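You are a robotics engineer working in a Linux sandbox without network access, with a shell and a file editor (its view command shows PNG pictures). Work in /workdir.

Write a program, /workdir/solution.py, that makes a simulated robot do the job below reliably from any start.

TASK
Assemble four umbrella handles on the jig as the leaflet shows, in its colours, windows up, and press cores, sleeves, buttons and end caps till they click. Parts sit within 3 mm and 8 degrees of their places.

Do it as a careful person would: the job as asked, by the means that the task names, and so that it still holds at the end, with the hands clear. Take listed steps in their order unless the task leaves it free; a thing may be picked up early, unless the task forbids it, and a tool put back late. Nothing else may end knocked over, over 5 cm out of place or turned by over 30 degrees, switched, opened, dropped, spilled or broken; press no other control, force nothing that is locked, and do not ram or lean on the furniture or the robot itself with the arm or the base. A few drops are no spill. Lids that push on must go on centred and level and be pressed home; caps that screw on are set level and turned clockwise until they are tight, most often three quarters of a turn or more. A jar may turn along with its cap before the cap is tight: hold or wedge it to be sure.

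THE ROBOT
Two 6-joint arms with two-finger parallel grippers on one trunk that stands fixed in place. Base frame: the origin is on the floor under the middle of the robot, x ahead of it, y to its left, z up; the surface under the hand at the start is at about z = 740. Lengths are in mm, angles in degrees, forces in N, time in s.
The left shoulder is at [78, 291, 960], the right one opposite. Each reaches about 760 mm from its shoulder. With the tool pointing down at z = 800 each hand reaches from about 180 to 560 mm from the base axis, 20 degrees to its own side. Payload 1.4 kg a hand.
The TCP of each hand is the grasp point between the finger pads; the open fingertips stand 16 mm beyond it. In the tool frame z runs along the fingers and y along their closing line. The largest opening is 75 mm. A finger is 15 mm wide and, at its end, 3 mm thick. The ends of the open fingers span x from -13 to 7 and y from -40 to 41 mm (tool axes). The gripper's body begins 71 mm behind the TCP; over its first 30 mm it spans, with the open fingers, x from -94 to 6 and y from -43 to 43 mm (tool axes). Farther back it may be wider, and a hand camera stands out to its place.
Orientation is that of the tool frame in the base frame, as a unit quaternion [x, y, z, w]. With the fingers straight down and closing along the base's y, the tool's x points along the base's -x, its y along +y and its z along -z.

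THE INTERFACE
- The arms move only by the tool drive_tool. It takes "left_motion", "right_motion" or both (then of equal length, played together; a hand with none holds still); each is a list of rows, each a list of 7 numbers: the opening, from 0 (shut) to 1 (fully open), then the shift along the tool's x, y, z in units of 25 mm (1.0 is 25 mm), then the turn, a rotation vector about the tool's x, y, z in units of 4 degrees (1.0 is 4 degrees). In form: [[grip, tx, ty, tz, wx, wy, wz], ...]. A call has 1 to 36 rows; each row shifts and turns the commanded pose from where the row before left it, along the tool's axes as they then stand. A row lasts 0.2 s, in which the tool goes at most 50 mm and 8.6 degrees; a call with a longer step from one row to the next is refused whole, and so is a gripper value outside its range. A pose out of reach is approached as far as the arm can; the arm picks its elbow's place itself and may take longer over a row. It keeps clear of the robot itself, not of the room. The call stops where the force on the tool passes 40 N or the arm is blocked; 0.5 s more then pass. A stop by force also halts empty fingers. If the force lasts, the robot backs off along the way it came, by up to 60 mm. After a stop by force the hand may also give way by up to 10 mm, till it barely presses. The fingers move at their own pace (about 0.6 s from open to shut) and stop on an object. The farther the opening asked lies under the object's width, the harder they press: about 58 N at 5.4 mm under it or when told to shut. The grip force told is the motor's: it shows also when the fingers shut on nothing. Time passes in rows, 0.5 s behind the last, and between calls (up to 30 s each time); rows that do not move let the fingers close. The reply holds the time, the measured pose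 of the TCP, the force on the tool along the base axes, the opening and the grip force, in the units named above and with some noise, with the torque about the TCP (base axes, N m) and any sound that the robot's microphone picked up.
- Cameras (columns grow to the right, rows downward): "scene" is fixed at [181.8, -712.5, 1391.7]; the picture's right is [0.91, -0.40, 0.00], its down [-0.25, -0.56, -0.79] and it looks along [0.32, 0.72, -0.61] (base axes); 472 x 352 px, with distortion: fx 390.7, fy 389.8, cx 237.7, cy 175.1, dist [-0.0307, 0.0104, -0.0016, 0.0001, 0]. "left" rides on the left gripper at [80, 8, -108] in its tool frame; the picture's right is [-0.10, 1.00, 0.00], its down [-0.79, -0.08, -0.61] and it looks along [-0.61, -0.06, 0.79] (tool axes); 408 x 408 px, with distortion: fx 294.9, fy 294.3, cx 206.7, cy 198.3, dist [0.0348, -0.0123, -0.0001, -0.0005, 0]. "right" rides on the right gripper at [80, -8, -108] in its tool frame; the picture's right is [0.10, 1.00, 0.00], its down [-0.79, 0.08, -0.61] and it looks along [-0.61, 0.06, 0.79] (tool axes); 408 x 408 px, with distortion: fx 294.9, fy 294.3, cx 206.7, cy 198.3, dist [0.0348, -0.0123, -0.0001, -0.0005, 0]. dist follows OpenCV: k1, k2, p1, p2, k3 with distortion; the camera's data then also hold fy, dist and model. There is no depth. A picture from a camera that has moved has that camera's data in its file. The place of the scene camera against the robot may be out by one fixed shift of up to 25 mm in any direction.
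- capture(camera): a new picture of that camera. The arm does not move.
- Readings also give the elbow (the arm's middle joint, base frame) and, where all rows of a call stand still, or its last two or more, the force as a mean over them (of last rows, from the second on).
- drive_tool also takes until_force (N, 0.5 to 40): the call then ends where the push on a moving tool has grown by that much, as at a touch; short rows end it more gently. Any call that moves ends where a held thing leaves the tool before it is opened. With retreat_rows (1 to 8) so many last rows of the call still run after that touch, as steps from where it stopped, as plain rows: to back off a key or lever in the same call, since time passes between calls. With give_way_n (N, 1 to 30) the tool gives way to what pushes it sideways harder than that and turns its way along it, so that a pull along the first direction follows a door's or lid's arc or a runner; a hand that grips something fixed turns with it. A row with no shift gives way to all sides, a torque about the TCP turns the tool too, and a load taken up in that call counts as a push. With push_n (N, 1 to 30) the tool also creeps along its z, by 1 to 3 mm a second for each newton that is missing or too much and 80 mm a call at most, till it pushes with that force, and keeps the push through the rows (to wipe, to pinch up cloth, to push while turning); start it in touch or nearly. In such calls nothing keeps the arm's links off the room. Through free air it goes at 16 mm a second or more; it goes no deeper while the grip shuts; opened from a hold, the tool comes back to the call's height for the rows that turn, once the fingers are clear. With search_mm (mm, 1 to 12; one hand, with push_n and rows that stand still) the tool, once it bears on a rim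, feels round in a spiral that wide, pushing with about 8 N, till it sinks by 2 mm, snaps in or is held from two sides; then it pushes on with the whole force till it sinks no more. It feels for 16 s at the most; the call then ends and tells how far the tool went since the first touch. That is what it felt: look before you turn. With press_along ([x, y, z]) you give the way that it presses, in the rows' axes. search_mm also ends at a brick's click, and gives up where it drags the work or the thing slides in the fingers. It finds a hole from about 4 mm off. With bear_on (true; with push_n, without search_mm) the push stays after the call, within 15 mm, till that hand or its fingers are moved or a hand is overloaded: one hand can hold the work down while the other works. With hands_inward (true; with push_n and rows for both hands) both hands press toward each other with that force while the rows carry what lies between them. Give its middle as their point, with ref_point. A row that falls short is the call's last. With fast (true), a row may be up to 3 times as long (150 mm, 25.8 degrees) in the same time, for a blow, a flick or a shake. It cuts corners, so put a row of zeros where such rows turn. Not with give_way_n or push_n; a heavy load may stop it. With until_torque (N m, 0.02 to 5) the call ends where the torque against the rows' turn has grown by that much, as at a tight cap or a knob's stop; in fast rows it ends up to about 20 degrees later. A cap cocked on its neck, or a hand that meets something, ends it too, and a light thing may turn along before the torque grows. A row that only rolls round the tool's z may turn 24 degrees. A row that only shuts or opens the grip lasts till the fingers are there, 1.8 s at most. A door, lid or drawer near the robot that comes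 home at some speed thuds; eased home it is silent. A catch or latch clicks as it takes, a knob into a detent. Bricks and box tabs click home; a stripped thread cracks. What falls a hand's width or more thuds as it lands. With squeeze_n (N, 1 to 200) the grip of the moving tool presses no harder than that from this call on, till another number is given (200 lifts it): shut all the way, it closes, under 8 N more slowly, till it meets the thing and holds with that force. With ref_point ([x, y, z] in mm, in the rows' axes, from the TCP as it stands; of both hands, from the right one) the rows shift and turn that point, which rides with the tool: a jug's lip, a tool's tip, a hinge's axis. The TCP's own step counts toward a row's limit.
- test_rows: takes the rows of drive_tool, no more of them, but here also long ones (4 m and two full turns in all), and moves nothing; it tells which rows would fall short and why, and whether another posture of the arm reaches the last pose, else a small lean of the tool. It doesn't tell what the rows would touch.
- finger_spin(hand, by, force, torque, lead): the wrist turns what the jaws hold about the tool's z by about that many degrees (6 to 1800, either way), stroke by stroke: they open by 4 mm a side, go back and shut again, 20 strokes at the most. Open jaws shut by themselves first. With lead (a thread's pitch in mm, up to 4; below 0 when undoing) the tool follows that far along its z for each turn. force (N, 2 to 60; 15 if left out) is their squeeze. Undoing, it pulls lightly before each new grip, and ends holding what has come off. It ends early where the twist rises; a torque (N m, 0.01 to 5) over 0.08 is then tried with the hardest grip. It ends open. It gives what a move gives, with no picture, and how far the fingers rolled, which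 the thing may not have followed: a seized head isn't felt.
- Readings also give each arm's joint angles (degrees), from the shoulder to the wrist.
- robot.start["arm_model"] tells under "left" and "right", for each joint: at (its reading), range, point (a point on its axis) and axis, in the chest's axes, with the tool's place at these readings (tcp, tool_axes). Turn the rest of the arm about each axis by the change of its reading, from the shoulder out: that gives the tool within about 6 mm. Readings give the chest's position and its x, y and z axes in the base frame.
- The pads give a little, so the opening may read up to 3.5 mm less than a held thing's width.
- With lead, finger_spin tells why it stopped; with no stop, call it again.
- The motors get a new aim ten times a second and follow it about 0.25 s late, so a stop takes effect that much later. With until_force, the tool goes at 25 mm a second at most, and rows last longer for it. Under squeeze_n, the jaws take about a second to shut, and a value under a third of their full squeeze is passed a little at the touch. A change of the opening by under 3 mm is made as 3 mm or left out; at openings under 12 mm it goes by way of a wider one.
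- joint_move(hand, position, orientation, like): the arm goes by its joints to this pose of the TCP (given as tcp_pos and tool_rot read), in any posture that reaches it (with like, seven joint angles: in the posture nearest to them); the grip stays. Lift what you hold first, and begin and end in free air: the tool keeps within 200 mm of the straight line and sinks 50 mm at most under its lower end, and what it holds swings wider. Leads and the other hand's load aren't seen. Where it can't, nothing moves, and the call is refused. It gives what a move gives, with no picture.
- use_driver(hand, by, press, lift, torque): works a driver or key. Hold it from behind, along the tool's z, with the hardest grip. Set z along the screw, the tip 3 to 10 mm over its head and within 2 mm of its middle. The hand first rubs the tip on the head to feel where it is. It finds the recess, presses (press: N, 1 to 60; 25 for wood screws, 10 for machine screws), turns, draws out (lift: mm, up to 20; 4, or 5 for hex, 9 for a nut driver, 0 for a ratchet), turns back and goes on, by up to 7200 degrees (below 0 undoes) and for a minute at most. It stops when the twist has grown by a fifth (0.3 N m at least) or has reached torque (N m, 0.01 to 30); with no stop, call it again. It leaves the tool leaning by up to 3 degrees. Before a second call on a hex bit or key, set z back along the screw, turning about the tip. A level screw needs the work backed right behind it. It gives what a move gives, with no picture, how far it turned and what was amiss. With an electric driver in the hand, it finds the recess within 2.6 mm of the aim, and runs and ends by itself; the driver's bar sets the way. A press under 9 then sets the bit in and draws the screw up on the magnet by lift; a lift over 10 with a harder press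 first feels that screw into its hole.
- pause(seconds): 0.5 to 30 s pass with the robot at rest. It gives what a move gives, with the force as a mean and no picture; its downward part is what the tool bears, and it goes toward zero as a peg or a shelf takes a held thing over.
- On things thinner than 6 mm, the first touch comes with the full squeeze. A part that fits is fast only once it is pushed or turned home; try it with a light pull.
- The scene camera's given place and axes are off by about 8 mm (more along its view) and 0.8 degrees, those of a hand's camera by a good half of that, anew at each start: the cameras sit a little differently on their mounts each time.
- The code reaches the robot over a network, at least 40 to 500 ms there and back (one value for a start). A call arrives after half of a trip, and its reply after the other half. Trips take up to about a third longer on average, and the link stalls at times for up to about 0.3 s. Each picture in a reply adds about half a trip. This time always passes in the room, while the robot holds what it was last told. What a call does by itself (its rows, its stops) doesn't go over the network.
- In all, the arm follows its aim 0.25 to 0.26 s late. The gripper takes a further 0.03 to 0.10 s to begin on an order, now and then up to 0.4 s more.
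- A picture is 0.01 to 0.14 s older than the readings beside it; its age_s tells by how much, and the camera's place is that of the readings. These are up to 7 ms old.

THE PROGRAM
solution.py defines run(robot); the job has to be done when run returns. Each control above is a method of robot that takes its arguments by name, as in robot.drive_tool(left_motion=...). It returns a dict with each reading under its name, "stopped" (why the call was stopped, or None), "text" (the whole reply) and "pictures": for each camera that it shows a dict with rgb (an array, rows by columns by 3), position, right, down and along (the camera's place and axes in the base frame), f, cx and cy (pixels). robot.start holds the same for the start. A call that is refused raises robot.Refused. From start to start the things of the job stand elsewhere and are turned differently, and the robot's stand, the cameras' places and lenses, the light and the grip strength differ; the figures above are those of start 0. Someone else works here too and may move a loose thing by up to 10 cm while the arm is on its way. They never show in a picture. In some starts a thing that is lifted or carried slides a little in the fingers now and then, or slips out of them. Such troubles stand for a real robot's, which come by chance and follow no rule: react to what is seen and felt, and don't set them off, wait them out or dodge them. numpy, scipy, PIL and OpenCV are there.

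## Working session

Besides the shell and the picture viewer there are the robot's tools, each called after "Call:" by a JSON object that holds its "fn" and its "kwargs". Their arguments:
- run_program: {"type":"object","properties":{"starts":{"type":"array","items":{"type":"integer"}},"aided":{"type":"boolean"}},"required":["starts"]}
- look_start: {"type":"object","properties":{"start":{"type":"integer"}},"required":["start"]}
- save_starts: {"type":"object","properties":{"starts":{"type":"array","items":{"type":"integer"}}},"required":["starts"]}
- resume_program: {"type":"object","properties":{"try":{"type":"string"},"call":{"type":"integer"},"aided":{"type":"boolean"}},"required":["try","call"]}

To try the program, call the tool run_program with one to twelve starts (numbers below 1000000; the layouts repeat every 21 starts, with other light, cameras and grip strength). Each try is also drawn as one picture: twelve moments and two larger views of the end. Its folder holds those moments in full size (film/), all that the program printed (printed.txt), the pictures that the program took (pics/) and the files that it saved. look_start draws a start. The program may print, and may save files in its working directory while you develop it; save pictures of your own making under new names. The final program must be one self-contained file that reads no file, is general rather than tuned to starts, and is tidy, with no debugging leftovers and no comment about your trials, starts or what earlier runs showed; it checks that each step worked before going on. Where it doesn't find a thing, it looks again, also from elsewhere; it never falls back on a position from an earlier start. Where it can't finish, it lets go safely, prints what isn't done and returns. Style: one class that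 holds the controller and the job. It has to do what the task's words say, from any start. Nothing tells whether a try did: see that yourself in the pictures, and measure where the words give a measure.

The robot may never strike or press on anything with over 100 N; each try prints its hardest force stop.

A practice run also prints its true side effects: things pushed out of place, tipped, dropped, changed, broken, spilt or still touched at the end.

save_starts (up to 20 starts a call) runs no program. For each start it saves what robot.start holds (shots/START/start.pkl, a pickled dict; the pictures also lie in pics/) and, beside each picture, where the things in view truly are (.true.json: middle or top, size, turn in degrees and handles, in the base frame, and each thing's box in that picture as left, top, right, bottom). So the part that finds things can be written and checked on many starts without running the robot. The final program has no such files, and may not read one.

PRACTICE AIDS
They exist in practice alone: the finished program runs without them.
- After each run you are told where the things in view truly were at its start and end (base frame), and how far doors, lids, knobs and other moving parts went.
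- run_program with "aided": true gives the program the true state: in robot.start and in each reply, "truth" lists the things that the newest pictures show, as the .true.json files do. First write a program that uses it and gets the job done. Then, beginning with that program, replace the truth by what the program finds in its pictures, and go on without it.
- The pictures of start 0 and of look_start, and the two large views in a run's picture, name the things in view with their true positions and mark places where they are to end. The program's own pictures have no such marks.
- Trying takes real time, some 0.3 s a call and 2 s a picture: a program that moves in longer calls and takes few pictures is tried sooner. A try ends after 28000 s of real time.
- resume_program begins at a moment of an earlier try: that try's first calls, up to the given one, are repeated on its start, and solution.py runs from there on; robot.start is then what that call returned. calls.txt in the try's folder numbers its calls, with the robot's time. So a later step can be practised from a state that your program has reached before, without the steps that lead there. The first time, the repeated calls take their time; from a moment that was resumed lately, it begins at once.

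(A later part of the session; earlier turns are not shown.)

```bash
cd /workdir && cat src/e_move.py
```

```text
    # ------------------------------------------------------------------------------ moving and pushing

    def links(self, hand):
        """The angles of an arm's links."""
        arm = self.arms[hand]
        return arm.joints - flex(arm.command - arm.joints)

    def strain(self, hand, joints, force):
        """How far the commands have to lead the joints for the tool to push with a force, or with each of some."""
        pose, jacobian = forward(hand, joints + self.errors[self.arms[hand].span][OFFSET])
        return np.degrees(np.degrees(force @ pose[:3, :3] @ jacobian[:3]) / 1000 / STIFFNESS)

    def friction(self, hand, way=0.):
        """How far the joints trail their commands as they turn one way (1) or the other (-1), or are at ease (0)."""
        arm = self.arms[hand]
        pose, jacobian = forward(hand, arm.joints)
        levers = -np.degrees(pose[2, :3] @ jacobian[:3])
        size = FRICTION + LEVER_FRICTION * levers + BEND_FRICTION * arm.joints + arm.drag[1]
        return LAG_AT_EASE[hand] + arm.drag[0] + way * size

    def note_lag(self, hand, way, excess):
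        """Learns from the joints that have just turned and trailed by so much more than foreseen."""
        arm, excess = self.arms[hand], np.clip(excess, -.5, .5) * way
        arm.drag = np.clip(arm.drag + [.22 * excess * way, .1 * excess], [[-.6], [-.3]], [[.6], [.3]])

    def steer(self, hand, goals, pace):
        """Takes the links through joint angles: each command leads by the friction of the way its joint goes."""
        now, commands, way = self.links(hand), [], np.zeros(6)
        low, easy, high = self.friction(hand, np.array([[-1], [0], [1]]))
        lead = np.clip(self.arms[hand].command - now, low, high)
        for goal in goals:
            way = np.sign(goal - now) * (np.abs(goal - now) > .04)
            lag = easy + way * (high - easy) * (1 if pace < .5 else .6)
            fresh = np.where(way, lag + flex(lag), lead)
            if pace < .5 and np.abs(fresh - lead).max() > .4:
                commands.append((now + .85 * fresh + .15 * lead, 1.))
            now, lead = np.where(way, goal, now), fresh
            commands.append((now + lead, pace))
        if self.drive({hand: commands}, 1):
            raise RuntimeError('the arm met something on its way')
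        if FEELING < pace < .5:
            self.note_lag(hand, way, now - self.links(hand))

    def step(self, hand, steps):
        """Turns some links by a little."""
        arm, start, way = self.arms[hand], self.links(hand), np.sign(steps)
        lag = self.friction(hand, way) - way * EASE
        lag += .18 * np.clip(start + steps + flex(lag) - arm.joints, -1, 1)
        lag = np.where(way, lag, np.clip(arm.command - arm.joints, *self.friction(hand, np.array([[-.55], [.55]]))))
        command = start + steps + flex(lag) + lag
        if self.drive({hand: [(command + way * KICK, 1.), (command, 1.)]}):
            raise RuntimeError('the arm met something on its way')
        self.note_lag(hand, way, start + steps - self.links(hand))

    def route(self, hand, poses, step):
        """The joint angles along straight lines from where the tool is through these poses."""
        points = [self.tool(hand)]
        for goal in poses:
            start = points[-1]
            way = untwist(inv(start) @ goal)
            count = int(max(norm(way[:3]), 3 * norm(way[3:])) / step + .99)
            points += [start @ twist(way * (i + 1) / count) for i in range(count)]
        goals, room = self.angles(hand, np.array(points[1:] or points))
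        if room.min() < -8:
            raise RuntimeError('a pose is out of reach')
        return goals

    def move(self, hand, poses, pace=1.):
        """Moves the tool along straight lines."""
        self.steer(hand, self.route(hand, poses, 45 * pace), pace)

    def lowest(self, hand, pose):
        """The height of the lowest point of a hand and what it holds, at a tool pose."""
        arm = self.arms[hand]
        load = [apply(arm.grip, solid) for solid in arm.held.kind.shape.solids] if arm.held else []
        return apply(pose, np.vstack([hand_points(arm.gap)] + load))[:, 2].min()

    def above(self, hand, pose):
        """The pose raised over everything on the table, and drawn in as far as the arm's reach asks."""
        pose = shift(z=max(0, SAFE_HEIGHT - self.lowest(hand, pose))) @ pose
        inward = unit((base_of(hand) - pose)[:3, 3] * (1, 1, 0))
        poses = np.array([shift(*inward * length) @ pose for length in range(0, 61, 5)])
        return poses[np.argmax(np.minimum(self.angles(hand, poses)[1], 0))]

    def travel(self, hand, goal):
        """Goes to a pose over the top of everything on the table, and well round the shoulder."""
        up, over = self.above(hand, self.tool(hand)), self.above(hand, goal)
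        radials = [(pose @ (0, 0, -108, 1) - base_of(hand)[:, 3])[:3] * (1, 1, 0) for pose in (up, over)]
        first, last = (shift(*unit(radial) * max(0, 205 - norm(radial))) @ pose
                       for radial, pose in zip(radials, (up, over)))
        poses, ends = [up, first], self.angles(hand, np.array([first, last]))[0]
        self.arms[hand].drag[0] /= 2
        if self.arms[hand].adrift:
            self.move(hand, poses, .5)
            poses = []
            with suppress(self.robot.Refused):
                self.take_command(hand, ends[0])
        count = int(np.abs(ends[1] - ends[0]).max() / 7) + 1
        for part in np.arange(1, count) / count:
            pose = first @ inv(forward(hand, ends[0])[0]) @ forward(hand, ends[0] + part * (ends[1] - ends[0]))[0]
            pose[2, 3] = up[2, 3] + part * (over[2, 3] - up[2, 3])
            poses.append(self.above(hand, pose))
        self.move(hand, poses + [last, over, goal])

    def lift_clear(self, hand):
        """Raises a hand over everything on the table; if the robot's body is in its way, outward or by its joints."""
        pose = self.above(hand, self.tool(hand))
        for goal in (pose, shift(*25 * unit((pose - base_of(hand))[:3, 3] * (1, 1, 0)) + (0, 0, 10)) @ pose):
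            with suppress(RuntimeError):
                return self.move(hand, [goal], .4)
        return self.take_command(hand, inverse(hand, around(hand, *PARKED))[0])

    def park(self, hand):
        if norm((self.tool(hand) - around(hand, *PARKED))[:3, 3]) > 40:
            self.travel(hand, around(hand, *PARKED))

    def make_room(self, hand):
        """Parks the other hand."""
        self.park(HANDS[hand == 'left'])

    def settle(self, hand, goal, tolerance, point=np.eye(4), tries=6):
        """Brings a frame that rides with the tool to a goal, unless it is held up; gives the miss in tolerances.

        Each step turns only the joints that help more than they scatter.
        """
        arm, tolerance = self.arms[hand], np.array(tolerance, float)
        for attempt in range(tries + 1):
            miss = untwist(inv(self.tool(hand) @ point) @ goal) / tolerance
            if norm(miss) < 1 or attempt == tries or norm((miss * tolerance)[:3]) > 16:
                return norm(miss)
            jacobian = adjoint(inv(point)) @ forward(hand, arm.joints)[1] / tolerance[:, None]
            options = []
            for chosen in np.array(list(product((0, 1), repeat=6))[1:]):
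                slopes = jacobian * chosen
                steps = np.linalg.solve(slopes.T @ slopes + .05 * np.eye(6), slopes.T @ miss) * chosen
                options.append((norm(miss - slopes @ steps) ** 2 + .4 * norm(slopes * SCATTER) ** 2, steps))
            self.step(hand, min(options, key=lambda option: option[0])[1])

    def strongest(self, hand, joints, axes, slant):
        """The greatest push along the first of three axes, if it may slant by so much to spare the wrist."""
        angles = np.radians(np.arange(0, 360, 15))
        ways = np.c_[np.ones(len(angles)), slant * np.sin(angles), slant * np.cos(angles)] @ axes
        forces = ways * MOST_LAG / np.abs(self.strain(hand, joints, ways)).max(1, keepdims=True)
        force = forces[np.argmax(forces @ axes[0])]
        return force * min(1, MOST_FORCE / norm(force))

    def neutral(self, hand):
        """The command that holds the arm where it is, with no push."""
        return self.links(hand) + self.friction(hand)

    def nudge(self, hand, axes, along, across):
        """Pushes lightly along the first of three axes while a side force goes round, so that an edge slips in."""
        joints = self.arms[hand].joints
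        pose, jacobian = forward(hand, joints)
        steps = np.linalg.solve(jacobian, np.r_[axes[0] @ pose[:3, :3], 0, 0, 0])
        command = self.links(hand) + self.friction(hand, np.clip(steps / .05, -.8, .8) * (STIFFNESS > 50))
        angles = np.radians(np.arange(0, 361, 45))
        forces = [(along, across * np.sin(angle), across * np.cos(angle)) for angle in angles] + [(along, 0, 0)]
        self.drive({hand: [(command + self.strain(hand, joints, force @ axes), .5) for force in forces]})

    def press(self, hand, axes):
        """Pushes ever harder along the first of three axes till the part clicks; tells whether it did.

        At the wrist's limit the push slants, and the big joints are rocked to free them of their friction.
        """
        joints, start, command, clicks = self.arms[hand].joints, self.tool(hand), self.neutral(hand), self.clicks
        straight, *slanted = (self.strongest(hand, joints, axes, slant) for slant in (0, .15, .3, .45))
        rocks = np.vstack([np.zeros(6), np.kron(np.eye(6)[:3], [[1], [-1]]) * FRICTION * 2, np.zeros(6)])
        sizes = np.r_[4, np.arange(10, norm(straight) - 1, 4)]
        steps = [(straight * size / norm(straight), rocks[:1]) for size in sizes]
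        for force, leads in steps + [(force, rocks) for force in [straight] + slanted]:
            stop = self.drive({hand: [(command + self.strain(hand, joints, force) + lead, .6) for lead in leads]})
            if stop or self.clicks > clicks or norm(self.tool(hand)[:3, 3] - start[:3, 3]) > 16:
                break
        self.drive({hand: [(self.neutral(hand), 1.)]})
        return self.clicks > clicks

    def set_fingers(self, hand, opening):
        """Opens or shuts the fingers; gives the gap that they stop at."""
        self.arms[hand].opening = opening
        self.drive({hand: []}, 1)
        return self.arms[hand].gap
```

```bash
cd /workdir && cat src/f_find.py
```

```text
    # ------------------------------------------------------------------------------ finding things

    def loose(self, kind=None, colour=None):
        """The known parts that are not yet on the jig."""
        return [thing for thing in self.things
                if thing.slot is None and kind in (None, thing.kind.name) and colour in (None, thing.colour)]

    def forget(self, things):
        self.things = [thing for thing in self.things if not any(thing is other for other in things)]

    def wanted(self, kind, colour):
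        """How many parts of a kind and colour are neither on the jig nor known to lie anywhere."""
        return kind.colours.count(colour) - sum(thing.kind is kind and thing.colour == colour for thing in self.things)

    def surroundings(self, skip=None):
        """Everything known to stand on the table, but one thing."""
        return combine([(thing.pose, thing.kind.shape) for thing in self.loose() if thing is not skip]
                       + [(fixture.pose, fixture.shape) for fixture in self.fixtures] + [(self.jig, self.work)])

    def sweep(self):
        """Pictures of the whole table from both hands, each time from other places."""
        views, (swing, twirl) = [], ((0, 0), (-4, -25), (-2, 20))[self.sweeps % 3]
        self.sweeps += 1
        for hand, arm in self.arms.items():
            arm.opening = 75.
            self.park(hand)
        for station in np.add(SWEEP, (0, swing, 0, 0, twirl)):
            self.drive({hand: [(inverse(hand, around(hand, *station))[0], 1.)] for hand in HANDS}, 1)
            views += [self.look(hand) for hand in HANDS]
        return views

    def viewpoints(self, place, count, hands=HANDS, skip=None):
        """A hand, and tool poses from which its camera sees a place from near by and from different sides."""
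        scene, options = self.surroundings(skip), []
        poses = np.array([shift(*place) @ rotation @ shift(10 + .1 * back, 0, -105 - back)
                          for rotation in OUTLOOKS for back in (0, 30)])
        poses = poses[apply(poses, hand_points(75))[..., 2].min(1) > SAFE_HEIGHT - 8]
        for hand in hands:
            lines = (poses @ self.arms[hand].camera)[:, :3, 3] - place
            costs = self.awkwardness(hand, poses) / 2 + ((np.degrees(np.arccos(unit(lines)[:, 2])) - 30) / 20) ** 2
            costs += norm(lines, axis=1) / 40 + self.chance.uniform(0, .6, len(poses))
            for offset in ((0, 0, 3), (0, 0, -3), (-6, 0, -1), (6, 0, -1)):
                costs += 3 * hidden(lines - offset, scene.planes @ shift(*place + offset), -.5)
            chosen, total = [], 0
            for _ in range(count):
                best = np.argmin(costs)
                chosen, total = chosen + [poses[best]] * int(np.isfinite(costs[best])), total + costs[best]
                costs += 8 * np.exp(-(norm(unit(lines) - unit(lines[best]), axis=1) / .4) ** 2)
            options.append((total, hand, chosen))
        return min(options, key=lambda option: option[0])[1:]

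    def look_at(self, place, count=1, hands=HANDS, skip=None):
        """So many close views of a place."""
        hand, poses = self.viewpoints(place, count, hands, skip)
        self.make_room(hand)
        self.arms[hand].opening, views = 75., []
        for pose in poses:
            self.travel(hand, pose)
            views.append(self.look(hand))
            if self.sightings is None:
                self.sight_jig(views[-1], self.blockers(views[-1]))
        return views

    def mask_wall(self, view, place):
        """Leaves the jig's wall out of a view if it stands between the camera and a place."""
        eye, spot = apply(inv(self.jig), [view.pose[:3, 3], place])[:, 0]
        if eye < 17 < spot or spot < 0 < eye:
            corners = apply(inv(view.pose) @ self.jig, self.work.solids[0])
            view.free = view.free & ~cover(view, [corners])

    def calibrate(self, views):
        """Calibrates cameras and arms on the fingers and the jig; gives the further views that it took."""
        more = []
        for hand, side in zip(HANDS, (1, -1)):
            own = [view for view in views if view.hand == hand]
            self.calibrate_camera(hand, own[:7])
            self.balance_colours(hand, own)
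            sights = 0
            for x, y in ((-15, 60), (-15, -20), (-60, 20), (50, 60), (-15, 130), (-100, 60)):
                for view in self.look_at(apply(self.jig, (x, side * y, 0)), 2, [hand]) if sights < 4 else []:
                    sights += self.sight_jig(view) if sights else self.find_jig(view)
                    more.append(view)
            if not sights and not any(self.find_jig(view) for view in own[::-1]):
                raise RuntimeError('the jig is not to be seen')
        return more

    def survey(self):
        """Finds all the parts that are not yet on the jig."""
        views = self.sweep()
        if self.sightings is not None:
            views += self.calibrate(views)
        for x, y in ((45, 110), (45, 0), (45, -110), (-25, -80), (-25, 80)):
            for view in self.look_at(apply(self.jig, (x, y, -32))):
                if self.sightings is not None:
                    self.sight_jig(view)
                views.append(view)
        for view in views if self.sightings is not None else []:
            self.place_view(view)
        self.sightings = None
        self.take_stock(views)

    def take_stock(self, views):
        """Lists the loose parts anew from views of the whole table, the big ones first."""
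        self.forget(self.loose())
        self.map_table(views)
        for kind in sorted(self.kinds.values(), key=lambda kind: -kind.area[1] - 1000 * kind.round):
            for colour in dict.fromkeys(kind.colours):
                self.things += self.spot(views, kind, colour, self.wanted(kind, colour))

    def agreement(self, thing, views):
        """How well the edges in some views agree with a thing, and the pose at which they do."""
        pose, doubt, qualities = thing.pose, upright_doubt(thing.pose, (3, 3, 1.5), (2, 2, 5)), []
        for view in views:
            blockers = self.surroundings().planes @ shift(z=2.5) @ view.pose
            result = measure(sharpen(view, *thing.kind.contrast), thing.kind, pose, doubt, blockers=blockers, reach=8)
            pose, qualities = result.place, qualities + [result.quality]
        return np.mean(qualities), pose

    def find_again(self, thing):
        """Forgets a thing and looks closely at its place; gives the views and what is found there, or None."""
        place = thing.pose[:3, 3]
        views = self.look_at(place, 2, skip=thing)
        for view in views:
            self.mask_wall(view, place)
        self.forget([thing])
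        for fixture in self.fixtures:
            if views and len(fixture.shape.edges) and (np.abs(apply(inv(fixture.pose), place)) < (65, 145, 30)).all():
                fixture.pose = (self.find_tray(views[:1], fixture.pose) or fixture).pose
        finds = self.spot(views, thing.kind, thing.colour, 1, place)
        if views and thing.score > .6:
            quality, pose = self.agreement(thing, views)
            if quality > max([.6] + [self.agreement(found, views)[0] + .01 for found in finds]):
                return views, Record(pose=pose, score=thing.score)
        return views, finds[0] if finds else None

    def inspect(self, thing):
        """Tells whether a thing lies where it should or near by, and corrects its pose; forgets it if not."""
        for _ in range(3):
            views, found = self.find_again(thing)
            if found is None:
                continue
            pose = alike(thing.kind, found.pose, thing.pose)
            confirmed = thing.score > .42 and norm(untwist(inv(thing.pose) @ pose)) < 25
            if thing.kind.keyed:
                on_holder = pose[2, 3] > TABLE + thing.kind.rests[0][2, 3] + 5
                pose = find_roll(thing.kind.shape, pose, views, 0 if confirmed or on_holder else 170)
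            if pose[:3, 2] @ thing.pose[:3, 2] < .5:
                thing.sides = None
            thing.pose, thing.score, thing.doubt = pose, found.score, upright_doubt(pose, (3, 3, 1.7), (2, 2, 4))
            lies_flat = thing.kind.round and abs(pose[2, 0]) > .7
            for _ in range(2 if lies_flat else 0):
                thing.doubt = upright_doubt(thing.pose, 7, (10, 10, 1))
                for view in views:
                    self.locate(thing, view)
                thing.doubt = spread(2.5, 4)
            if found.score > (.42 if confirmed else .55):
                self.things.append(thing)
                return True
        self.blanks.append(thing)
        return False

    def map_table(self, views):
        """Works out where the table is bare, and where the holders and the leaflet stand."""
        votes = {name: np.zeros(CELLS.shape[:2]) for name in ('seen', 'table', 'wood', 'white')}
        for view in views:
            pixels, seen = in_sight(view, CELLS)
            tones = sample(view.tone, pixels)
            for name in votes:
                votes[name] += seen if name == 'seen' else seen & painted(tones, name)
        bare = (votes['table'] > .35 * votes['seen']) & (CELLS[..., 1] < self.jig[1, 3] + TABLE_SIDE)
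        self.bare = cv2.morphologyEx(np.uint8(bare), cv2.MORPH_OPEN, np.ones((5, 5)))
        self.top = cv2.convexHull(np.float32(CELLS[self.bare > 0, :2]))
        wood = (votes['wood'] > .5 * votes['seen']) & (votes['seen'] > 1)
        paper = (votes['table'] < 1) & (votes['white'] > .5 * votes['seen'])
        paper &= apply(inv(self.jig), CELLS)[..., 0] > 50
        self.wood, self.fixtures, trays = CELLS[wood], [], []
        for mask, rise in ((wood, (0, 0, 10)), (paper, (100, 0, 280))):
            count, labels = cv2.connectedComponents(cv2.morphologyEx(np.uint8(mask), cv2.MORPH_OPEN, np.ones((3, 3))))
            for cells in (CELLS[labels == label, :2] for label in range(1, count)):
                if len(cells) > 120:
                    centre, size, angle = cv2.minAreaRect(np.float32(cells))
                    pose = shift(*centre, TABLE + 10) @ turn('z', angle + 90 * (size[0] > size[1]))
                    foot = cv2.approxPolyDP(cv2.convexHull(np.float32(cells)), 3, True)[:, 0]
                    foot = foot if mask is paper and 2 < len(foot) < 10 else cv2.boxPoints((centre, size, angle))
                    foot = np.insert(foot, 2, TABLE, axis=1)
                    trays.append(abs(min(size) - 86) < 9 and self.find_tray(views, pose))
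                    self.fixtures.append(Record(pose=np.eye(4), shape=plain([np.vstack([foot, foot + rise])])))
        if any(trays):
            best = np.argmax([tray.quality if tray else 0 for tray in trays])
            self.fixtures[best] = trays[best]

    @staticmethod
    def find_tray(views, guess):
        """The holder with two rails if it stands near a pose, else None."""
        model, doubt = tray_shape(), spread([4, 4, 2], [.5, .5, 2])
        near = sorted(views, key=lambda view: np.abs(apply(inv(view.pose), guess[:3, 3]) - (0, -40, 200)) @ (1, 1, .5))
        fits = [(fit(sharpen(view), model, inv(view.pose) @ guess @ turn('z', flip), doubt, reach=12,
                     widths=(4, 3, 2, 1.4, 1)), view) for view in near[:2] for flip in (0, 180)]
        result, view = max(fits, key=lambda pair: pair[0].quality * pair[0].support ** .2)
        if result.quality > .6:
            return Record(pose=view.pose @ result.pose, shape=model, quality=result.quality)
        return None

    def floor(self, kind, place):
        """The height of what a part would lie on at a place; a round part hides most of its holder."""
        if kind.round:
            return TABLE + 10 * (np.sum(norm((self.wood - place)[:, :2], axis=1) < 55) > 40)
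        heights = TABLE + np.arange(0, 26.)
        ground = combine([(fixture.pose, fixture.shape) for fixture in self.fixtures] + [(self.jig, PLATE)])
        return heights[distance(np.c_[np.tile(place[:2], (len(heights), 1)), heights - .5], ground) <= 0].max()

    def candidates(self, views, masks, kind, near):
        """Groups of patches that may show one part, each with how many more views show it than don't; best first."""
        scene, level, groups = self.surroundings(), apply(kind.rests[0], kind.middle)[2], []
        if kind.name == 'core':
            masks = [morph(mask, cv2.MORPH_CLOSE, 5) for mask in masks]

        def exposed(view, place):
            points = apply(inv(view.pose), [place + (0, 0, 4)])
            return in_sight(view, place)[1] and not hidden(points, scene.planes @ view.pose, -1)[0]

        def votes(group):
            place = group[0].place
            return len(group) - sum(not cv2.getRectSubPix(np.uint8(mask), (21, 21), in_sight(view, place)[0]).any()
                                    for view, mask in zip(views, masks) if exposed(view, place))

        found = [blob for view, mask in zip(views, masks) for blob in blobs(view, mask, TABLE + 5 + level, *kind.area)
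                 if kind.name != 'button' or blob.vague < .3]
        for blob in sorted(found, key=lambda blob: blob.range):
            blob.floor = self.floor(kind, blob.place)
            blob.place = on_level(blob.view, blob.pixel, blob.floor + level)[0]
            inside = self.on_table(blob.place) and blob.floor < TABLE + 25
            if inside and (near is None or norm(blob.place - near) < 130) and exposed(blob.view, blob.place):
                radius = 9 + np.sqrt(kind.area[1]) / 4
                group = next((group for group in groups if norm(group[0].place - blob.place) < radius), None)
                if group is None:
                    groups.append([blob])
                elif all(other.view is not blob.view for other in group):
                    group.append(blob)
        return sorted((pair for pair in zip(map(votes, groups), groups) if pair[0] > 0), key=lambda pair: -pair[0])

    def flat_caps(self, views):
        """Scores and poses of caps that lie flat.  They mirror the room, so they are sought by their outline."""
        rim, hole, scene, finds = ring_shape(19.6), ring_shape(9), self.surroundings(), []
        tilts = [twist((0, 0, 0, x, y, 0)) @ turn('y', 90) for x, y in ((0, 0), (16, 0), (-16, 0), (0, 16), (0, -16))]
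        places = np.array([cell + (0, 0, 12) for cell in CELLS[::12, ::12].reshape(-1, 3) if self.on_table(cell)])
        for view in map(sharpen, views):
            blockers = scene.planes @ shift(z=2.5) @ view.pose
            near = in_sight(view, places)[1] & (norm(places - view.pose[:3, 3], axis=1) < 360)
            for place, tilt in product(places[near], tilts):
                guess = inv(view.pose) @ shift(*place) @ tilt
                rough = fit(view, rim, guess, spread([6, 20, 20], [.1, 7, 7]), reach=26)
                if rough.quality > .45 and coloured(view, rough.pose, [rim.edges[:, :3]], 'white') > .4:
                    outer, inner = (fit(view, model, rough.pose, spread(.5, .5), blockers, widths=(1.4, 1))
                                    for model in (rim, hole))
                    pose = view.pose @ outer.pose @ shift(6)
                    if outer.quality > .66 and outer.support > 18 and TABLE < pose[2, 3] < TABLE + 28:
                        finds.append((outer.quality, pose, inner.quality > .4))
        for score, pose, _ in finds:
            open_up = any(hollow and norm((other - pose)[:3, 3]) < 15 for _, other, hollow in finds)
            yield score, pose @ turn('z', 180 * open_up)

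    def on_table(self, place):
        return cv2.pointPolygonTest(self.top, tuple(place[:2]), True) > 4

    def rate(self, kind, colour, vote, group):
        """How surely a group of patches shows a part of a kind and colour, and the part's pose."""
        floor = group[0].floor
        score, pose = identify(kind, group[:3], floor, kind.rests + kind.leaning if floor > TABLE + 9 else kind.rests)
        if colour == 'white':
            score -= .25 * (norm(apply(self.jig, SCREWS) - pose[:3, 3], axis=1).min() < 11)
        if kind.name == 'button':
            lights = [blob.light for blob in group]
            unlike = {'black': min(lights) + .95, 'white': -.55 - max(lights)}.get(colour, 0)
            score -= .15 * group[0].cut + np.clip(2 * unlike, 0, .45)
        return score + .025 * min(vote - 3, 2), alike(kind, pose, np.eye(4)) if kind.round else pose

    def spot(self, views, kind, colour, count, near=None):
        """Up to so many parts of a kind and colour that these views show, the likeliest first."""
        def record(score, pose):
            if near is None:
                score -= .15 * sum(norm((blank.pose - pose)[:3, 3]) < 15 for blank in self.blanks if blank.kind is kind)
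            else:
                score -= min(norm((pose[:3, 3] - near)[:2]) / 200, .2)
            return Record(kind=kind, colour=colour, pose=pose, slot=None, sides=None, moves=0, score=score,
                          doubt=upright_doubt(pose, (3, 3, 1.7), (2, 2, 4)))

        if count < 1:
            return []
        things, chosen = [record(*find) for find in self.flat_caps(views)] if kind.upset else [], []
        for masks in zip(*[patches(view, colour) for view in views]):
            for vote, group in self.candidates(views, masks, kind, near)[:2 * count + 5]:
                things.append(record(*self.rate(kind, colour, vote, group)))
            chosen = []
            for thing in sorted(things, key=lambda thing: -thing.score):
                gaps = [norm((thing.pose - other.pose)[:3, 3]) for other in chosen + self.loose(kind.name)]
                if thing.score > .3 and min(gaps, default=np.inf) > .6 * np.sqrt(kind.area[1]):
                    chosen.append(thing)
            if sum(thing.score > .78 for thing in chosen) >= count:
                break
        return chosen[:count]
```

```bash
cd /workdir && sed -n 58,275p src/h_handle.py
```

```text
    def check_grip(self, view):
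        """Corrects where the held part sits in the fingers."""
        arm = self.arms[view.hand]
        if arm.gap < 4:
            raise RuntimeError('the %s has slipped out of the fingers' % arm.held.kind.name)
        kind, guess, start = arm.held.kind, inv(arm.camera) @ arm.first_grip, inv(arm.camera) @ arm.grip
        sharp = sharpen(view, *kind.contrast)
        result = fit(sharp, kind.shape, guess, arm.grip_doubt, widths=(2.5, 2, 1.4, 1, 1), start=start)
        if result.quality < .8 * arm.grip_quality:
            result = self.check_slide(arm, sharp, result)
        arm.grip, arm.grip_quality = arm.camera @ result.pose, (arm.grip_quality + result.quality) / 2
        if kind.keyed and arm.grip[2, 0] < .63:
            self.check_roll(arm, sharp)

    @staticmethod
    def check_slide(arm, view, result):
        """The fit of a held part as slid in the fingers, if that is clearly better than a given one.

        A small part's distance and tilt don't show in a picture, so it is only shifted across the line of sight.
        """
        kind, guess, back = arm.held.kind, inv(arm.camera) @ arm.first_grip, adjoint(frame(arm.grip[:3, :3].T))
        across = np.r_[np.cross(unit((arm.grip - arm.camera)[:3, 3]), (0, 3.5, 0)), 0, 0, 0]
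        slack = spread([3.5, .7, 3.5], [2, 7, 2]) if kind.round else spread([.5, .1, .5], 1) + np.outer(across, across)
        doubt = back @ slack @ back.T + arm.grip_doubt / 4
        starts = [guess @ turn('y', tilt) for tilt in ((0, -8, 8) if kind.keyed else [0])]
        fits = [fit(view, kind.shape, guess, doubt, reach=16, widths=(4, 3, 2, 1.4, 1, 1), start=start)
                for start in starts]
        slid = max(fits, key=lambda option: option.support)
        before, after = (coloured(view, option.pose, kind.patch, arm.held.colour) for option in (result, slid))
        boxes = [np.sort(project(view.lens, apply(option.pose, np.vstack(kind.shape.solids))), axis=0)[[0, -1]]
                 for option in (result, slid)]
        better = slid.quality > result.quality + .12 and slid.support > result.support and after > before - .02
        if not better or np.abs(boxes[1] - boxes[0]).max() < 2:
            return result
        arm.first_grip, arm.grip_doubt = arm.camera @ slid.pose, arm.grip_doubt + spread(.5, .5) * kind.round
        return slid

    @staticmethod
    def check_roll(arm, view):
        """Corrects the roll of a held core or sleeve if its slot or window clearly shows elsewhere than it should."""
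        rolls = np.arange(-54, 55, 3)
        scores = mark_scores(view, arm.held.kind.shape, inv(arm.camera) @ arm.grip, rolls)
        best = np.argmax(np.where(np.abs(rolls) < 10, 1.3 * scores + 4, scores))
        if scores[best] > 1.3 * scores[rolls == 0].max(initial=0) + 4:
            roll = turn('x', rolls[best])
            arm.grip, arm.first_grip, arm.held.pose = arm.grip @ roll, arm.first_grip @ roll, arm.held.pose @ roll

    def pick(self, thing, plan, exact):
        """Takes a part; for an exact grasp the fingers have to find it as wide as it should be."""
        hand, arm, back = plan.hand, self.arms[plan.hand], adjoint(inv(plan.symmetry))
        thing.pose, thing.doubt = plan.start, back @ thing.doubt @ back.T
        self.failures.append(plan.start @ plan.grasp)
        self.make_room(hand)
        (near, above), wide = self.raised(hand, plan.start @ plan.grasp, 22, 55), min(75, plan.width + 30)
        arm.opening = wide if self.crowding(hand, near[None], wide, self.surroundings(thing))[0] < .5 else plan.opening
        self.travel(hand, above)
        for height, opening, pace in ((26, arm.opening, .4), (4, plan.opening, .2)):
            if not self.locate(thing, self.glance(hand)):
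                raise RuntimeError('the %s is not where it was seen' % thing.kind.name)
            arm.opening = opening
            self.move(hand, self.raised(hand, thing.pose @ plan.grasp, height), pace)
        view = self.glance(hand)
        self.locate(thing, view)
        if exact and thing.kind.name == 'button':
            self.feel_floor(thing, view)
        hover = np.clip(underside(thing) + 3 - self.lowest(hand, thing.pose @ plan.grasp), 0, 4)
        if self.settle(hand, *self.raised(hand, thing.pose @ plan.grasp, hover), (1.2, 1, .8, 2.5, 2.5, 2.5)) > 7:
            raise RuntimeError('the fingers do not get round the ' + thing.kind.name)
        if hover > .7:
            self.move(hand, self.raised(hand, self.tool(hand), -hover), FEELING)
        gap = self.set_fingers(hand, 0)
        if gap < 4 or exact and not -3.5 < gap - plan.width < 1.2:
            self.set_fingers(hand, plan.opening)
            raise RuntimeError('the fingers missed the ' + thing.kind.name)
        self.note_grip(hand, thing, plan.grasp)
        self.move(hand, [shift(z=7) @ self.tool(hand), *self.raised(hand, self.tool(hand), 35)], .3)
        self.check_grip(self.look(hand))
        self.failures.pop()

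    def let_go(self, hand):
        """Opens the fingers a little and lifts them off the part."""
        arm = self.arms[hand]
        thing, arm.held = arm.held, None
        thing.pose = self.tool(hand) @ arm.grip
        self.drive({hand: [(self.neutral(hand), 1.)]})
        self.set_fingers(hand, arm.gap + 9)
        arm.opening += 8 * thing.kind.round
        self.move(hand, self.raised(hand, self.tool(hand), 30), .3)

    def put_down(self, hand, targets, extra):
        """Puts the held part down at the best of some poses, or else where it came from."""
        arm = self.arms[hand]
        scene, poses = self.surroundings(arm.held), np.vstack([targets, [arm.held.pose]]) @ inv(arm.grip)
        costs = np.r_[self.awkwardness(hand, poses[:-1]) + extra, 50]
        best = np.argsort(costs)[:15]
        crowding = np.minimum(self.crowding(hand, shift(z=1) @ poses[best], arm.gap + 9, scene), 15)
        goal = poses[best[np.argmin(costs[best] + crowding)]]
        self.travel(hand, shift(z=20) @ goal)
        self.move(hand, [shift(z=6) @ goal], .2)
        self.settle(hand, shift(z=5) @ goal, (3, 3, 3, 3, 3, 4), tries=2)
        self.move(hand, [shift(z=-4) @ goal], FEELING)
        thing = arm.held
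        self.let_go(hand)
        if not thing.kind.round:
            thing.pose = settled(thing)

    def drag_out(self, thing, length):
        """Sets the shut fingertips on a low part that lies too near the jig's wall or handles, and drags it along x."""
        place, scene = thing.pose[:3, 3] + (1, 0, thing.pose[2, 3] - underside(thing) - 4), self.surroundings(thing)
        poses = np.array([tips_on(lean, place) for lean in LEANS])
        costs = np.array([self.awkwardness(hand, poses) + self.crowding(hand, poses, 0, scene) for hand in HANDS])
        if np.isinf(costs.min()):
            raise RuntimeError('no hand can get at the ' + thing.kind.name)
        hand, pose = HANDS[costs.min(1).argmin()], poses[costs.min(0).argmin()]
        self.make_room(hand)
        self.arms[hand].opening = 0.
        above, near = self.raised(hand, pose, 55, 10)
        self.travel(hand, above)
        self.glance(hand)
        self.move(hand, [near], .2)
        self.settle(hand, near, (1.5, 1.5, 1.5, 3, 3, 3), tries=3)
        end = tips_on(turn('y', -10 * (length > 0)) @ pose, place + (length, 0, -12))
        self.move(hand, [pose, shift(z=-10) @ pose, end], FEELING)
        thing.pose, thing.score = shift(.75 * length) @ thing.pose, 0.
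        self.move(hand, self.raised(hand, self.tool(hand), 20, 55), .3)

    # ------------------------------------------------------------------------------ fitting

    def sight(self, hand):
        """Measures the held part and the jig in one picture."""
        view = self.look(hand)
        self.check_grip(view)
        self.sight_jig(view, self.blockers(view))
        if abs(self.arms[hand].grip[1, 2]) > .62:
            raise RuntimeError('the %s has rolled in the fingers' % self.arms[hand].held.kind.name)

    def offset(self, hand, slot):
        """How far the held part's nose is before its place at the seat, and how far to each side."""
        arm = self.arms[hand]
        kind, nose = arm.held.kind, arm.held.kind.way * arm.held.kind.nose
        miss = apply(inv(self.seat(kind, slot)) @ self.tool(hand) @ arm.grip, nose) - nose
        return -miss @ kind.way, miss[kind.way == 0]

    def aim(self, hand, slot, back, aside=(0, 0)):
        """The tool's pose that has the held part so far before its seat."""
        arm, place = self.arms[hand], np.zeros(3)
        place[arm.held.kind.way == 0] = aside
        return self.seat(arm.held.kind, slot, back) @ shift(*place) @ inv(arm.grip)

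    def axes(self, kind):
        """The way a kind of part goes in, and the two directions across it."""
        return np.array([kind.way, *np.eye(3)[kind.way == 0]]) @ self.jig[:3, :3].T

    def slide(self, hand, slot, goal):
        """Moves the tool slowly toward a pose; gives how far before its seat the held part then is."""
        self.move(hand, [goal], FEELING)
        return self.offset(hand, slot)[0]

    def tap(self, hand, slot):
        """Moves the held part straight on till a little beyond where it meets its mate."""
        kind = self.arms[hand].held.kind
        length = self.offset(hand, slot)[0] - kind.entry + 5
        return self.slide(hand, slot, shift(*self.axes(kind)[0] * length) @ self.tool(hand))

    def note_touch(self, hand, excess):
        """The held part touched so much too soon, most likely as it is farther from the camera than it looks."""
        arm = self.arms[hand]
        sight, way = unit((arm.grip - arm.camera)[:3, 3]), self.axes(arm.held.kind)[0] @ self.tool(hand)[:3, :3]
        doubt = np.outer(sight, sight) + .27 * np.eye(3)
        gain = doubt @ way / (way @ doubt @ way + .09)
        arm.first_grip = arm.grip = shift(*np.clip(excess, -3, 3) * gain) @ arm.grip
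        arm.grip_doubt = spread(.15, .7)

    def enter(self, hand, slot, belief):
        """Feels the held part into its mate, each time where that is likeliest after the misses so far."""
        arm = self.arms[hand]
        kind = arm.held.kind

        def passes(aside):
            return 1 / (1 + (norm((ASIDES - aside[..., None, :]) / kind.play, axis=-1) / .9) ** 6)

        nose, rim, drift = shift(*kind.way * kind.nose), kind.entry, np.array([.6 * (kind.name == 'catch'), 0])
        for attempt in range(12):
            aside = ASIDES[np.argmax(passes(ASIDES) @ belief)]
            self.move(hand, [self.aim(hand, slot, rim + 3, aside - drift)], .15)
            for _ in range(1 + (attempt == 0)):
                self.sight(hand)
                goal = self.aim(hand, slot, rim + 2, aside - drift)
                self.settle(hand, goal @ arm.grip @ nose, kind.tolerance, arm.grip @ nose, 4)
            if norm(self.offset(hand, slot)[1] - aside) > 10:
                break
            left = self.tap(hand, slot)
            touched = self.offset(hand, slot)[1]
            if kind.round:
                rim = np.clip(left, rim, kind.entry + 2.5)
            inside = max(kind.inside, rim - (1.9 if kind.name == 'button' else 3.2))
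            if left > inside or kind.name == 'button':
                self.nudge(hand, self.axes(kind), 2.2, 1.3)
            if kind.round and inside < self.offset(hand, slot)[0] < rim - .8:
                self.nudge(hand, self.axes(kind), 4.5, 3)
            depth, place = self.offset(hand, slot)
            if depth < inside and (kind.round or norm(place) < 4.5):
                return aside
            drift = np.clip(drift + .35 * (touched - aside), -3, 3)
            belief *= np.prod(1 - .5 * passes(np.array([touched, place])), axis=0)
            if kind.name == 'button':
                rim = np.clip(depth, rim, kind.entry + 2)
            if kind.name == 'catch' and attempt == 0:
                self.note_touch(hand, .8 * (left - kind.entry))
        raise RuntimeError('the %s does not go in' % kind.name)

    def advance(self, hand, slot, aside):
        """Slides the held part on, a sleeve riding high over the catch; tells whether it got to its seat."""
        kind, left, stalls = self.arms[hand].held.kind, self.offset(hand, slot)[0], 0
        while left > kind.short + 2.5 and stalls < (5 if left > kind.short + 4 else 1):
            place = aside + np.array([.8 * (0, 0, 1, -1, 0)[stalls], kind.lift * (1 + .6 * stalls) * (left > 4)])
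            before, left = left, self.slide(hand, slot, self.aim(hand, slot, max(left - 8, kind.short - 2), place))
```

```bash
cd /workdir && ls runs/048_start216 | head -30; grep -n "^ *\(901\|908\|915\|922\|937\|944\)\b" runs/048_start216/calls.txt | cut -c1-400; cat dev/ex.py | head -120
```

```text
calls.txt
film
film.png
looks.pkl
out.txt
pics
printed.txt
solution.py
start.pkl
state_0078.pkl
state_0125.pkl
state_0168.pkl
state_0207.pkl
state_0244.pkl
state_0278.pkl
state_0338.pkl
state_0381.pkl
state_0401.pkl
state_0434.pkl
state_0481.pkl
state_0544.pkl
state_0595.pkl
state_0643.pkl
state_0669.pkl
state_0732.pkl
state_0754.pkl
state_0817.pkl
state_0838.pkl
state_0897.pkl
state_0903.pkl
901:901 1576.3 s drive_tool
908:908 1589.6 s drive_tool
915:915 1601.8 s drive_tool
922:922 1615.9 s drive_tool
937:937 1643.4 s drive_tool
944:944 1656.1 s drive_tool
import sys;sys.path.insert(0,'/workdir/dev')
from dv import *
import traceback,resource
def quiet(): sys.stdout=open('out.txt','w',buffering=1)
class Abort(BaseException): pass
class Proxy:
    limit=2300
    def __init__(s,r): s.r=r; s.n=0; s.start=r.start; s.Refused=r.Refused; s.truth=r.start.get('truth') or []; s.t=0; s.seen={}
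    def __getattr__(s,k):
        f=getattr(s.r,k)
        def g(**a):
            s.n+=1
            if s.n>s.limit: raise Abort()
            r=f(**a); s.t=r.get('time_s',s.t)
            if k=='capture': s.truth=r.get('truth') or []; s.seen.update({t['name']:t for t in s.truth})
            else:
                ex=[l for l in r['text'].split('\n') if l and not l.startswith(('time_s','left_','right_','chest','truth','right joints allow','left joints allow','stops so far','head pan')) and 'hardest press' not in l]
                if ex: print('   [%d] REPLY'%s.n,' | '.join(ex)[:200])
            return r
        return g
def pd(P): return '(%.0f %.0f %.0f) yaw %.0f tilt %.0f'%(*P[:3,3],np.degrees(np.arctan2(P[1,0],P[0,0])),np.degrees(np.arccos(np.clip(P[2,2],-1,1))))
def td(t): return '%s %s %s s%.2f'%(t.colour,t.kind.name,pd(t.pose),t.score)
class X(Assembler):
    def __init__(s,robot):
        quiet(); s.last=None; Assembler.__init__(s,Proxy(robot)); pickle.dump(robot.start,open('start.pkl','wb')); s.resumed=False; s.slot=0; s.troubles=(RuntimeError,robot.Refused)
    def save(s,name):
        d={k:v for k,v in s.__dict__.items() if k not in('robot','reply','last','view','troubles')}; d['_n']=s.robot.n
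        pickle.dump(d,open('state_%04d.pkl'%s.robot.n,'wb')); print('== %s  call %d t %.0f cpu %.0f MB %d'%(name,s.robot.n,s.robot.t,time.process_time(),resource.getrusage(0).ru_maxrss//1024))
    @classmethod
    def restore(cls,robot,f):
        quiet(); s=cls.__new__(cls); s.last=None; d=load(f); s.robot=Proxy(robot); s.robot.n=d.pop('_n'); s.__dict__.update(d); s.resumed=True; s.troubles=(RuntimeError,robot.Refused)
        K=part_kinds()
        for a in s.arms.values(): a.__dict__.setdefault('owed',np.eye(4))
        for k in K: s.kinds[k].__dict__.update(K[k].__dict__)
        return s
    def keep(s,name,**k):
        v=s.view; a=s.arms[v.hand]
        pickle.dump(dict(tag=name,n=v.n,h=v.hand,gap=v.gap,c=v.command,q=v.joints,truth=s.robot.truth,pose=v.pose,camera=a.camera,jig=s.jig,grip=a.grip if a.held else None,held=a.held and a.held.kind.name,table=a.table.copy(),**k),open('looks.pkl','ab'))
    def near(s,th,r=45):
        T=sorted([t for t in s.robot.truth if t['name'].endswith(th.kind.name)],key=lambda t:norm(t['centre']-th.pose[:3,3]))
        return ' | true %s (%.0f %.0f %.0f) yaw %s tilt %s'%(T[0]['name'],*T[0]['centre'],T[0].get('yaw'),T[0].get('tilt')) if T and norm(T[0]['centre']-th.pose[:3,3])<r else ' | no truth near'
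    def off(s,h):
        a=s.arms[h]; o=s.offset(h,s.slot); return '%.1f (%.1f %.1f) r%s'%(o[0],*o[1],np.round(untwist(inv(s.jig)@s.tool(h)@a.grip)[3:],1))
    # ---- logged steps
    def look(s,h):
        s.view=Assembler.look(s,h); s.view.n=s.robot.n; s.keep('look'); return s.view
    def find_all(s):
        if s.resumed: return True
        r=Assembler.find_all(s); print('FIND_ALL',r); return r
    def clear_jig(s):
        if any(s.in_the_way(t.pose[:3,3]) for t in s.loose('catch')+s.loose('button')): s.save('clear')
        return Assembler.clear_jig(s)
    def fit_part(s,kind,slot):
        if not s.fitted(kind,slot): s.slot=slot; s.kind=kind; s.save('%s %d'%(kind.name,slot))
        return Assembler.fit_part(s,kind,slot)
    def persist(s,step,tries): return Assembler.persist(s,step,min(tries,14))
    def recover(s):
        print('   in',' < '.join(f.name for f in traceback.extract_tb(sys.exc_info()[2])[::-1] if 'prog.py' in f.filename),'call',s.robot.n); Assembler.recover(s)
    def find_jig(s,v):
        r=Assembler.find_jig(s,v); print('   find_jig',v.hand,r,pd(s.jig)); return r
    def take_stock(s,views):
        pickle.dump(dict(calls=[v.n for v in views],errors=s.errors,doubt=s.doubt,arms={h:(a.camera,a.table) for h,a in s.arms.items()}),open('survey_%04d.pkl'%s.robot.n,'wb'))
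        Assembler.take_stock(s,views); print('STOCK call',s.robot.n,'fixtures',[('tray '+pd(f.pose)) if len(f.shape.edges) else np.round(f.shape.solids[0].mean(0)).tolist() for f in s.fixtures])
        for t in s.loose(): print('     ',td(t))
    def inspect(s,th):
        t=td(th); n=s.robot.n; r=Assembler.inspect(s,th); print('  inspect[%d+%d] %s -> %s'%(n,s.robot.n-n,t,pd(th.pose)+' s%.2f'%th.score+s.near(th) if r else 'NONE'+s.near(th,130))); return r
    def feel_floor(s,th,v): z=th.pose[2,3]; Assembler.feel_floor(s,th,v); print('   floor %.2f'%(th.pose[2,3]-z))
    def press_button(s,h,th,slot):
        n=s.robot.n; r=Assembler.press_button(s,h,th,slot); print('  BUTTON[%d]'%n,r,th.slot); return r
    def revisit(s,th,slot): print('  REVISIT',td(th)); Assembler.revisit(s,th,slot)
    def poke(s,h,p):
        r=Assembler.poke(s,h,p); print('   poke',(s.tool(h)-tips_on(s.tool(h),p))[:3,3],s.near(Record(kind=s.kind,pose=shift(*p))),'at',p); return r
    def shift_aside(s,th,slot,direct=None):
        print('  stage? %s direct %s'%(td(th),direct and '%s %.1f'%(direct.hand,direct.cost))); r=Assembler.shift_aside(s,th,slot,direct)
        if r: print('  STAGED',td(th),'call',s.robot.n)
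        return r
    def pick(s,th,plan,exact):
        print('  pick[%d] %s cost %.1f w %.1f open %.1f'%(s.robot.n,plan.hand,plan.cost,plan.width,plan.opening),np.round(untwist(plan.grasp@DOWN),1),'tool',np.round(untwist(plan.start@plan.grasp@DOWN)[3:])); Assembler.pick(s,th,plan,exact)
    def mount(s,h,slot):
        print('  mount[%d]'%s.robot.n); th=s.arms[h].held; Assembler.mount(s,h,slot); print('  MOUNTED',th.kind.name,slot,'clicks',s.clicks)
    def enter(s,h,slot,b):
        r=Assembler.enter(s,h,slot,b); print('  entered[%d]'%s.robot.n,r); return r
    def settle(s,h,*a,**k):
        n=s.robot.n; r=Assembler.settle(s,h,*a,**k); print('   settle %.2f in %d'%(r,s.robot.n-n),untwist(inv(s.tool(h)@(a[2] if len(a)>2 else np.eye(4)))@a[0]) if r>2 else ''); return r
    def press(s,h,d):
        p=s.tool(h)[:3,3]; r=Assembler.press(s,h,d); print('  press[%d]'%s.robot.n,r,'of %.1f'%norm(s.strongest(h,s.arms[h].joints,d,0)),s.tool(h)[:3,3]-p); return r
    def slide(s,h,slot,goal):
        o=s.off(h); r=Assembler.slide(s,h,slot,goal); print('   slide',o,'->',s.off(h)); return r
    def nudge(s,h,*a): Assembler.nudge(s,h,*a); print('   nudge',a[1:],s.off(h) if s.arms[h].held else '')
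    def note_touch(s,h,e): print('   touch %.2f'%e); Assembler.note_touch(s,h,e)
    def locate(s,th,v):
        P=th.pose; q=Assembler.locate(s,th,v); print('   locate[%d] %s %s'%(v.n,th.kind.name,q if th.pose is not P or not q else 'hidden'),untwist(inv(P)@th.pose),s.near(th)); s.keep('loc',kind=th.kind.name,thing=th.pose); return q
    def check_grip(s,v):
        a=s.arms[v.hand]; P=a.first_grip; q=a.grip_quality; Assembler.check_grip(s,v); print('   grip[%d] gap %.1f Q %.2f'%(v.n,a.gap,2*a.grip_quality-q),untwist(inv(P)@a.grip),'' if P is a.first_grip else 'SLID'); s.keep('grip')
    def check_roll(s,a,v):
        P=a.grip; Assembler.check_roll(a,v)
        if P is not a.grip: print('   ROLL',untwist(inv(P)@a.grip)[3])
    def sight_jig(s,v,b=None):
        P=inv(v.pose)@s.jig; s.last=None; r=Assembler.sight_jig(s,v,b); print('   jig[%d]'%v.n,r,untwist(inv(P)@inv(v.pose)@s.jig)); s.keep('jig'); return r
    def check_catch(s,h,th,slot):
        try: return Assembler.check_catch(s,h,th,slot)
        finally: print('  catch check[%d]'%s.robot.n,s.near(Record(kind=th.kind,pose=s.seat(th.kind,slot))))
def go(robot,resume=None,cls=X):
    s=cls.restore(robot,resume) if resume else cls(robot)
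    try: s.assemble(); s.save('end')
    except Abort: print('ABORT')
    except Exception: traceback.print_exc(file=sys.stdout)
    for h,a in s.arms.items(): print('drag',h,a.drag.ravel())
```

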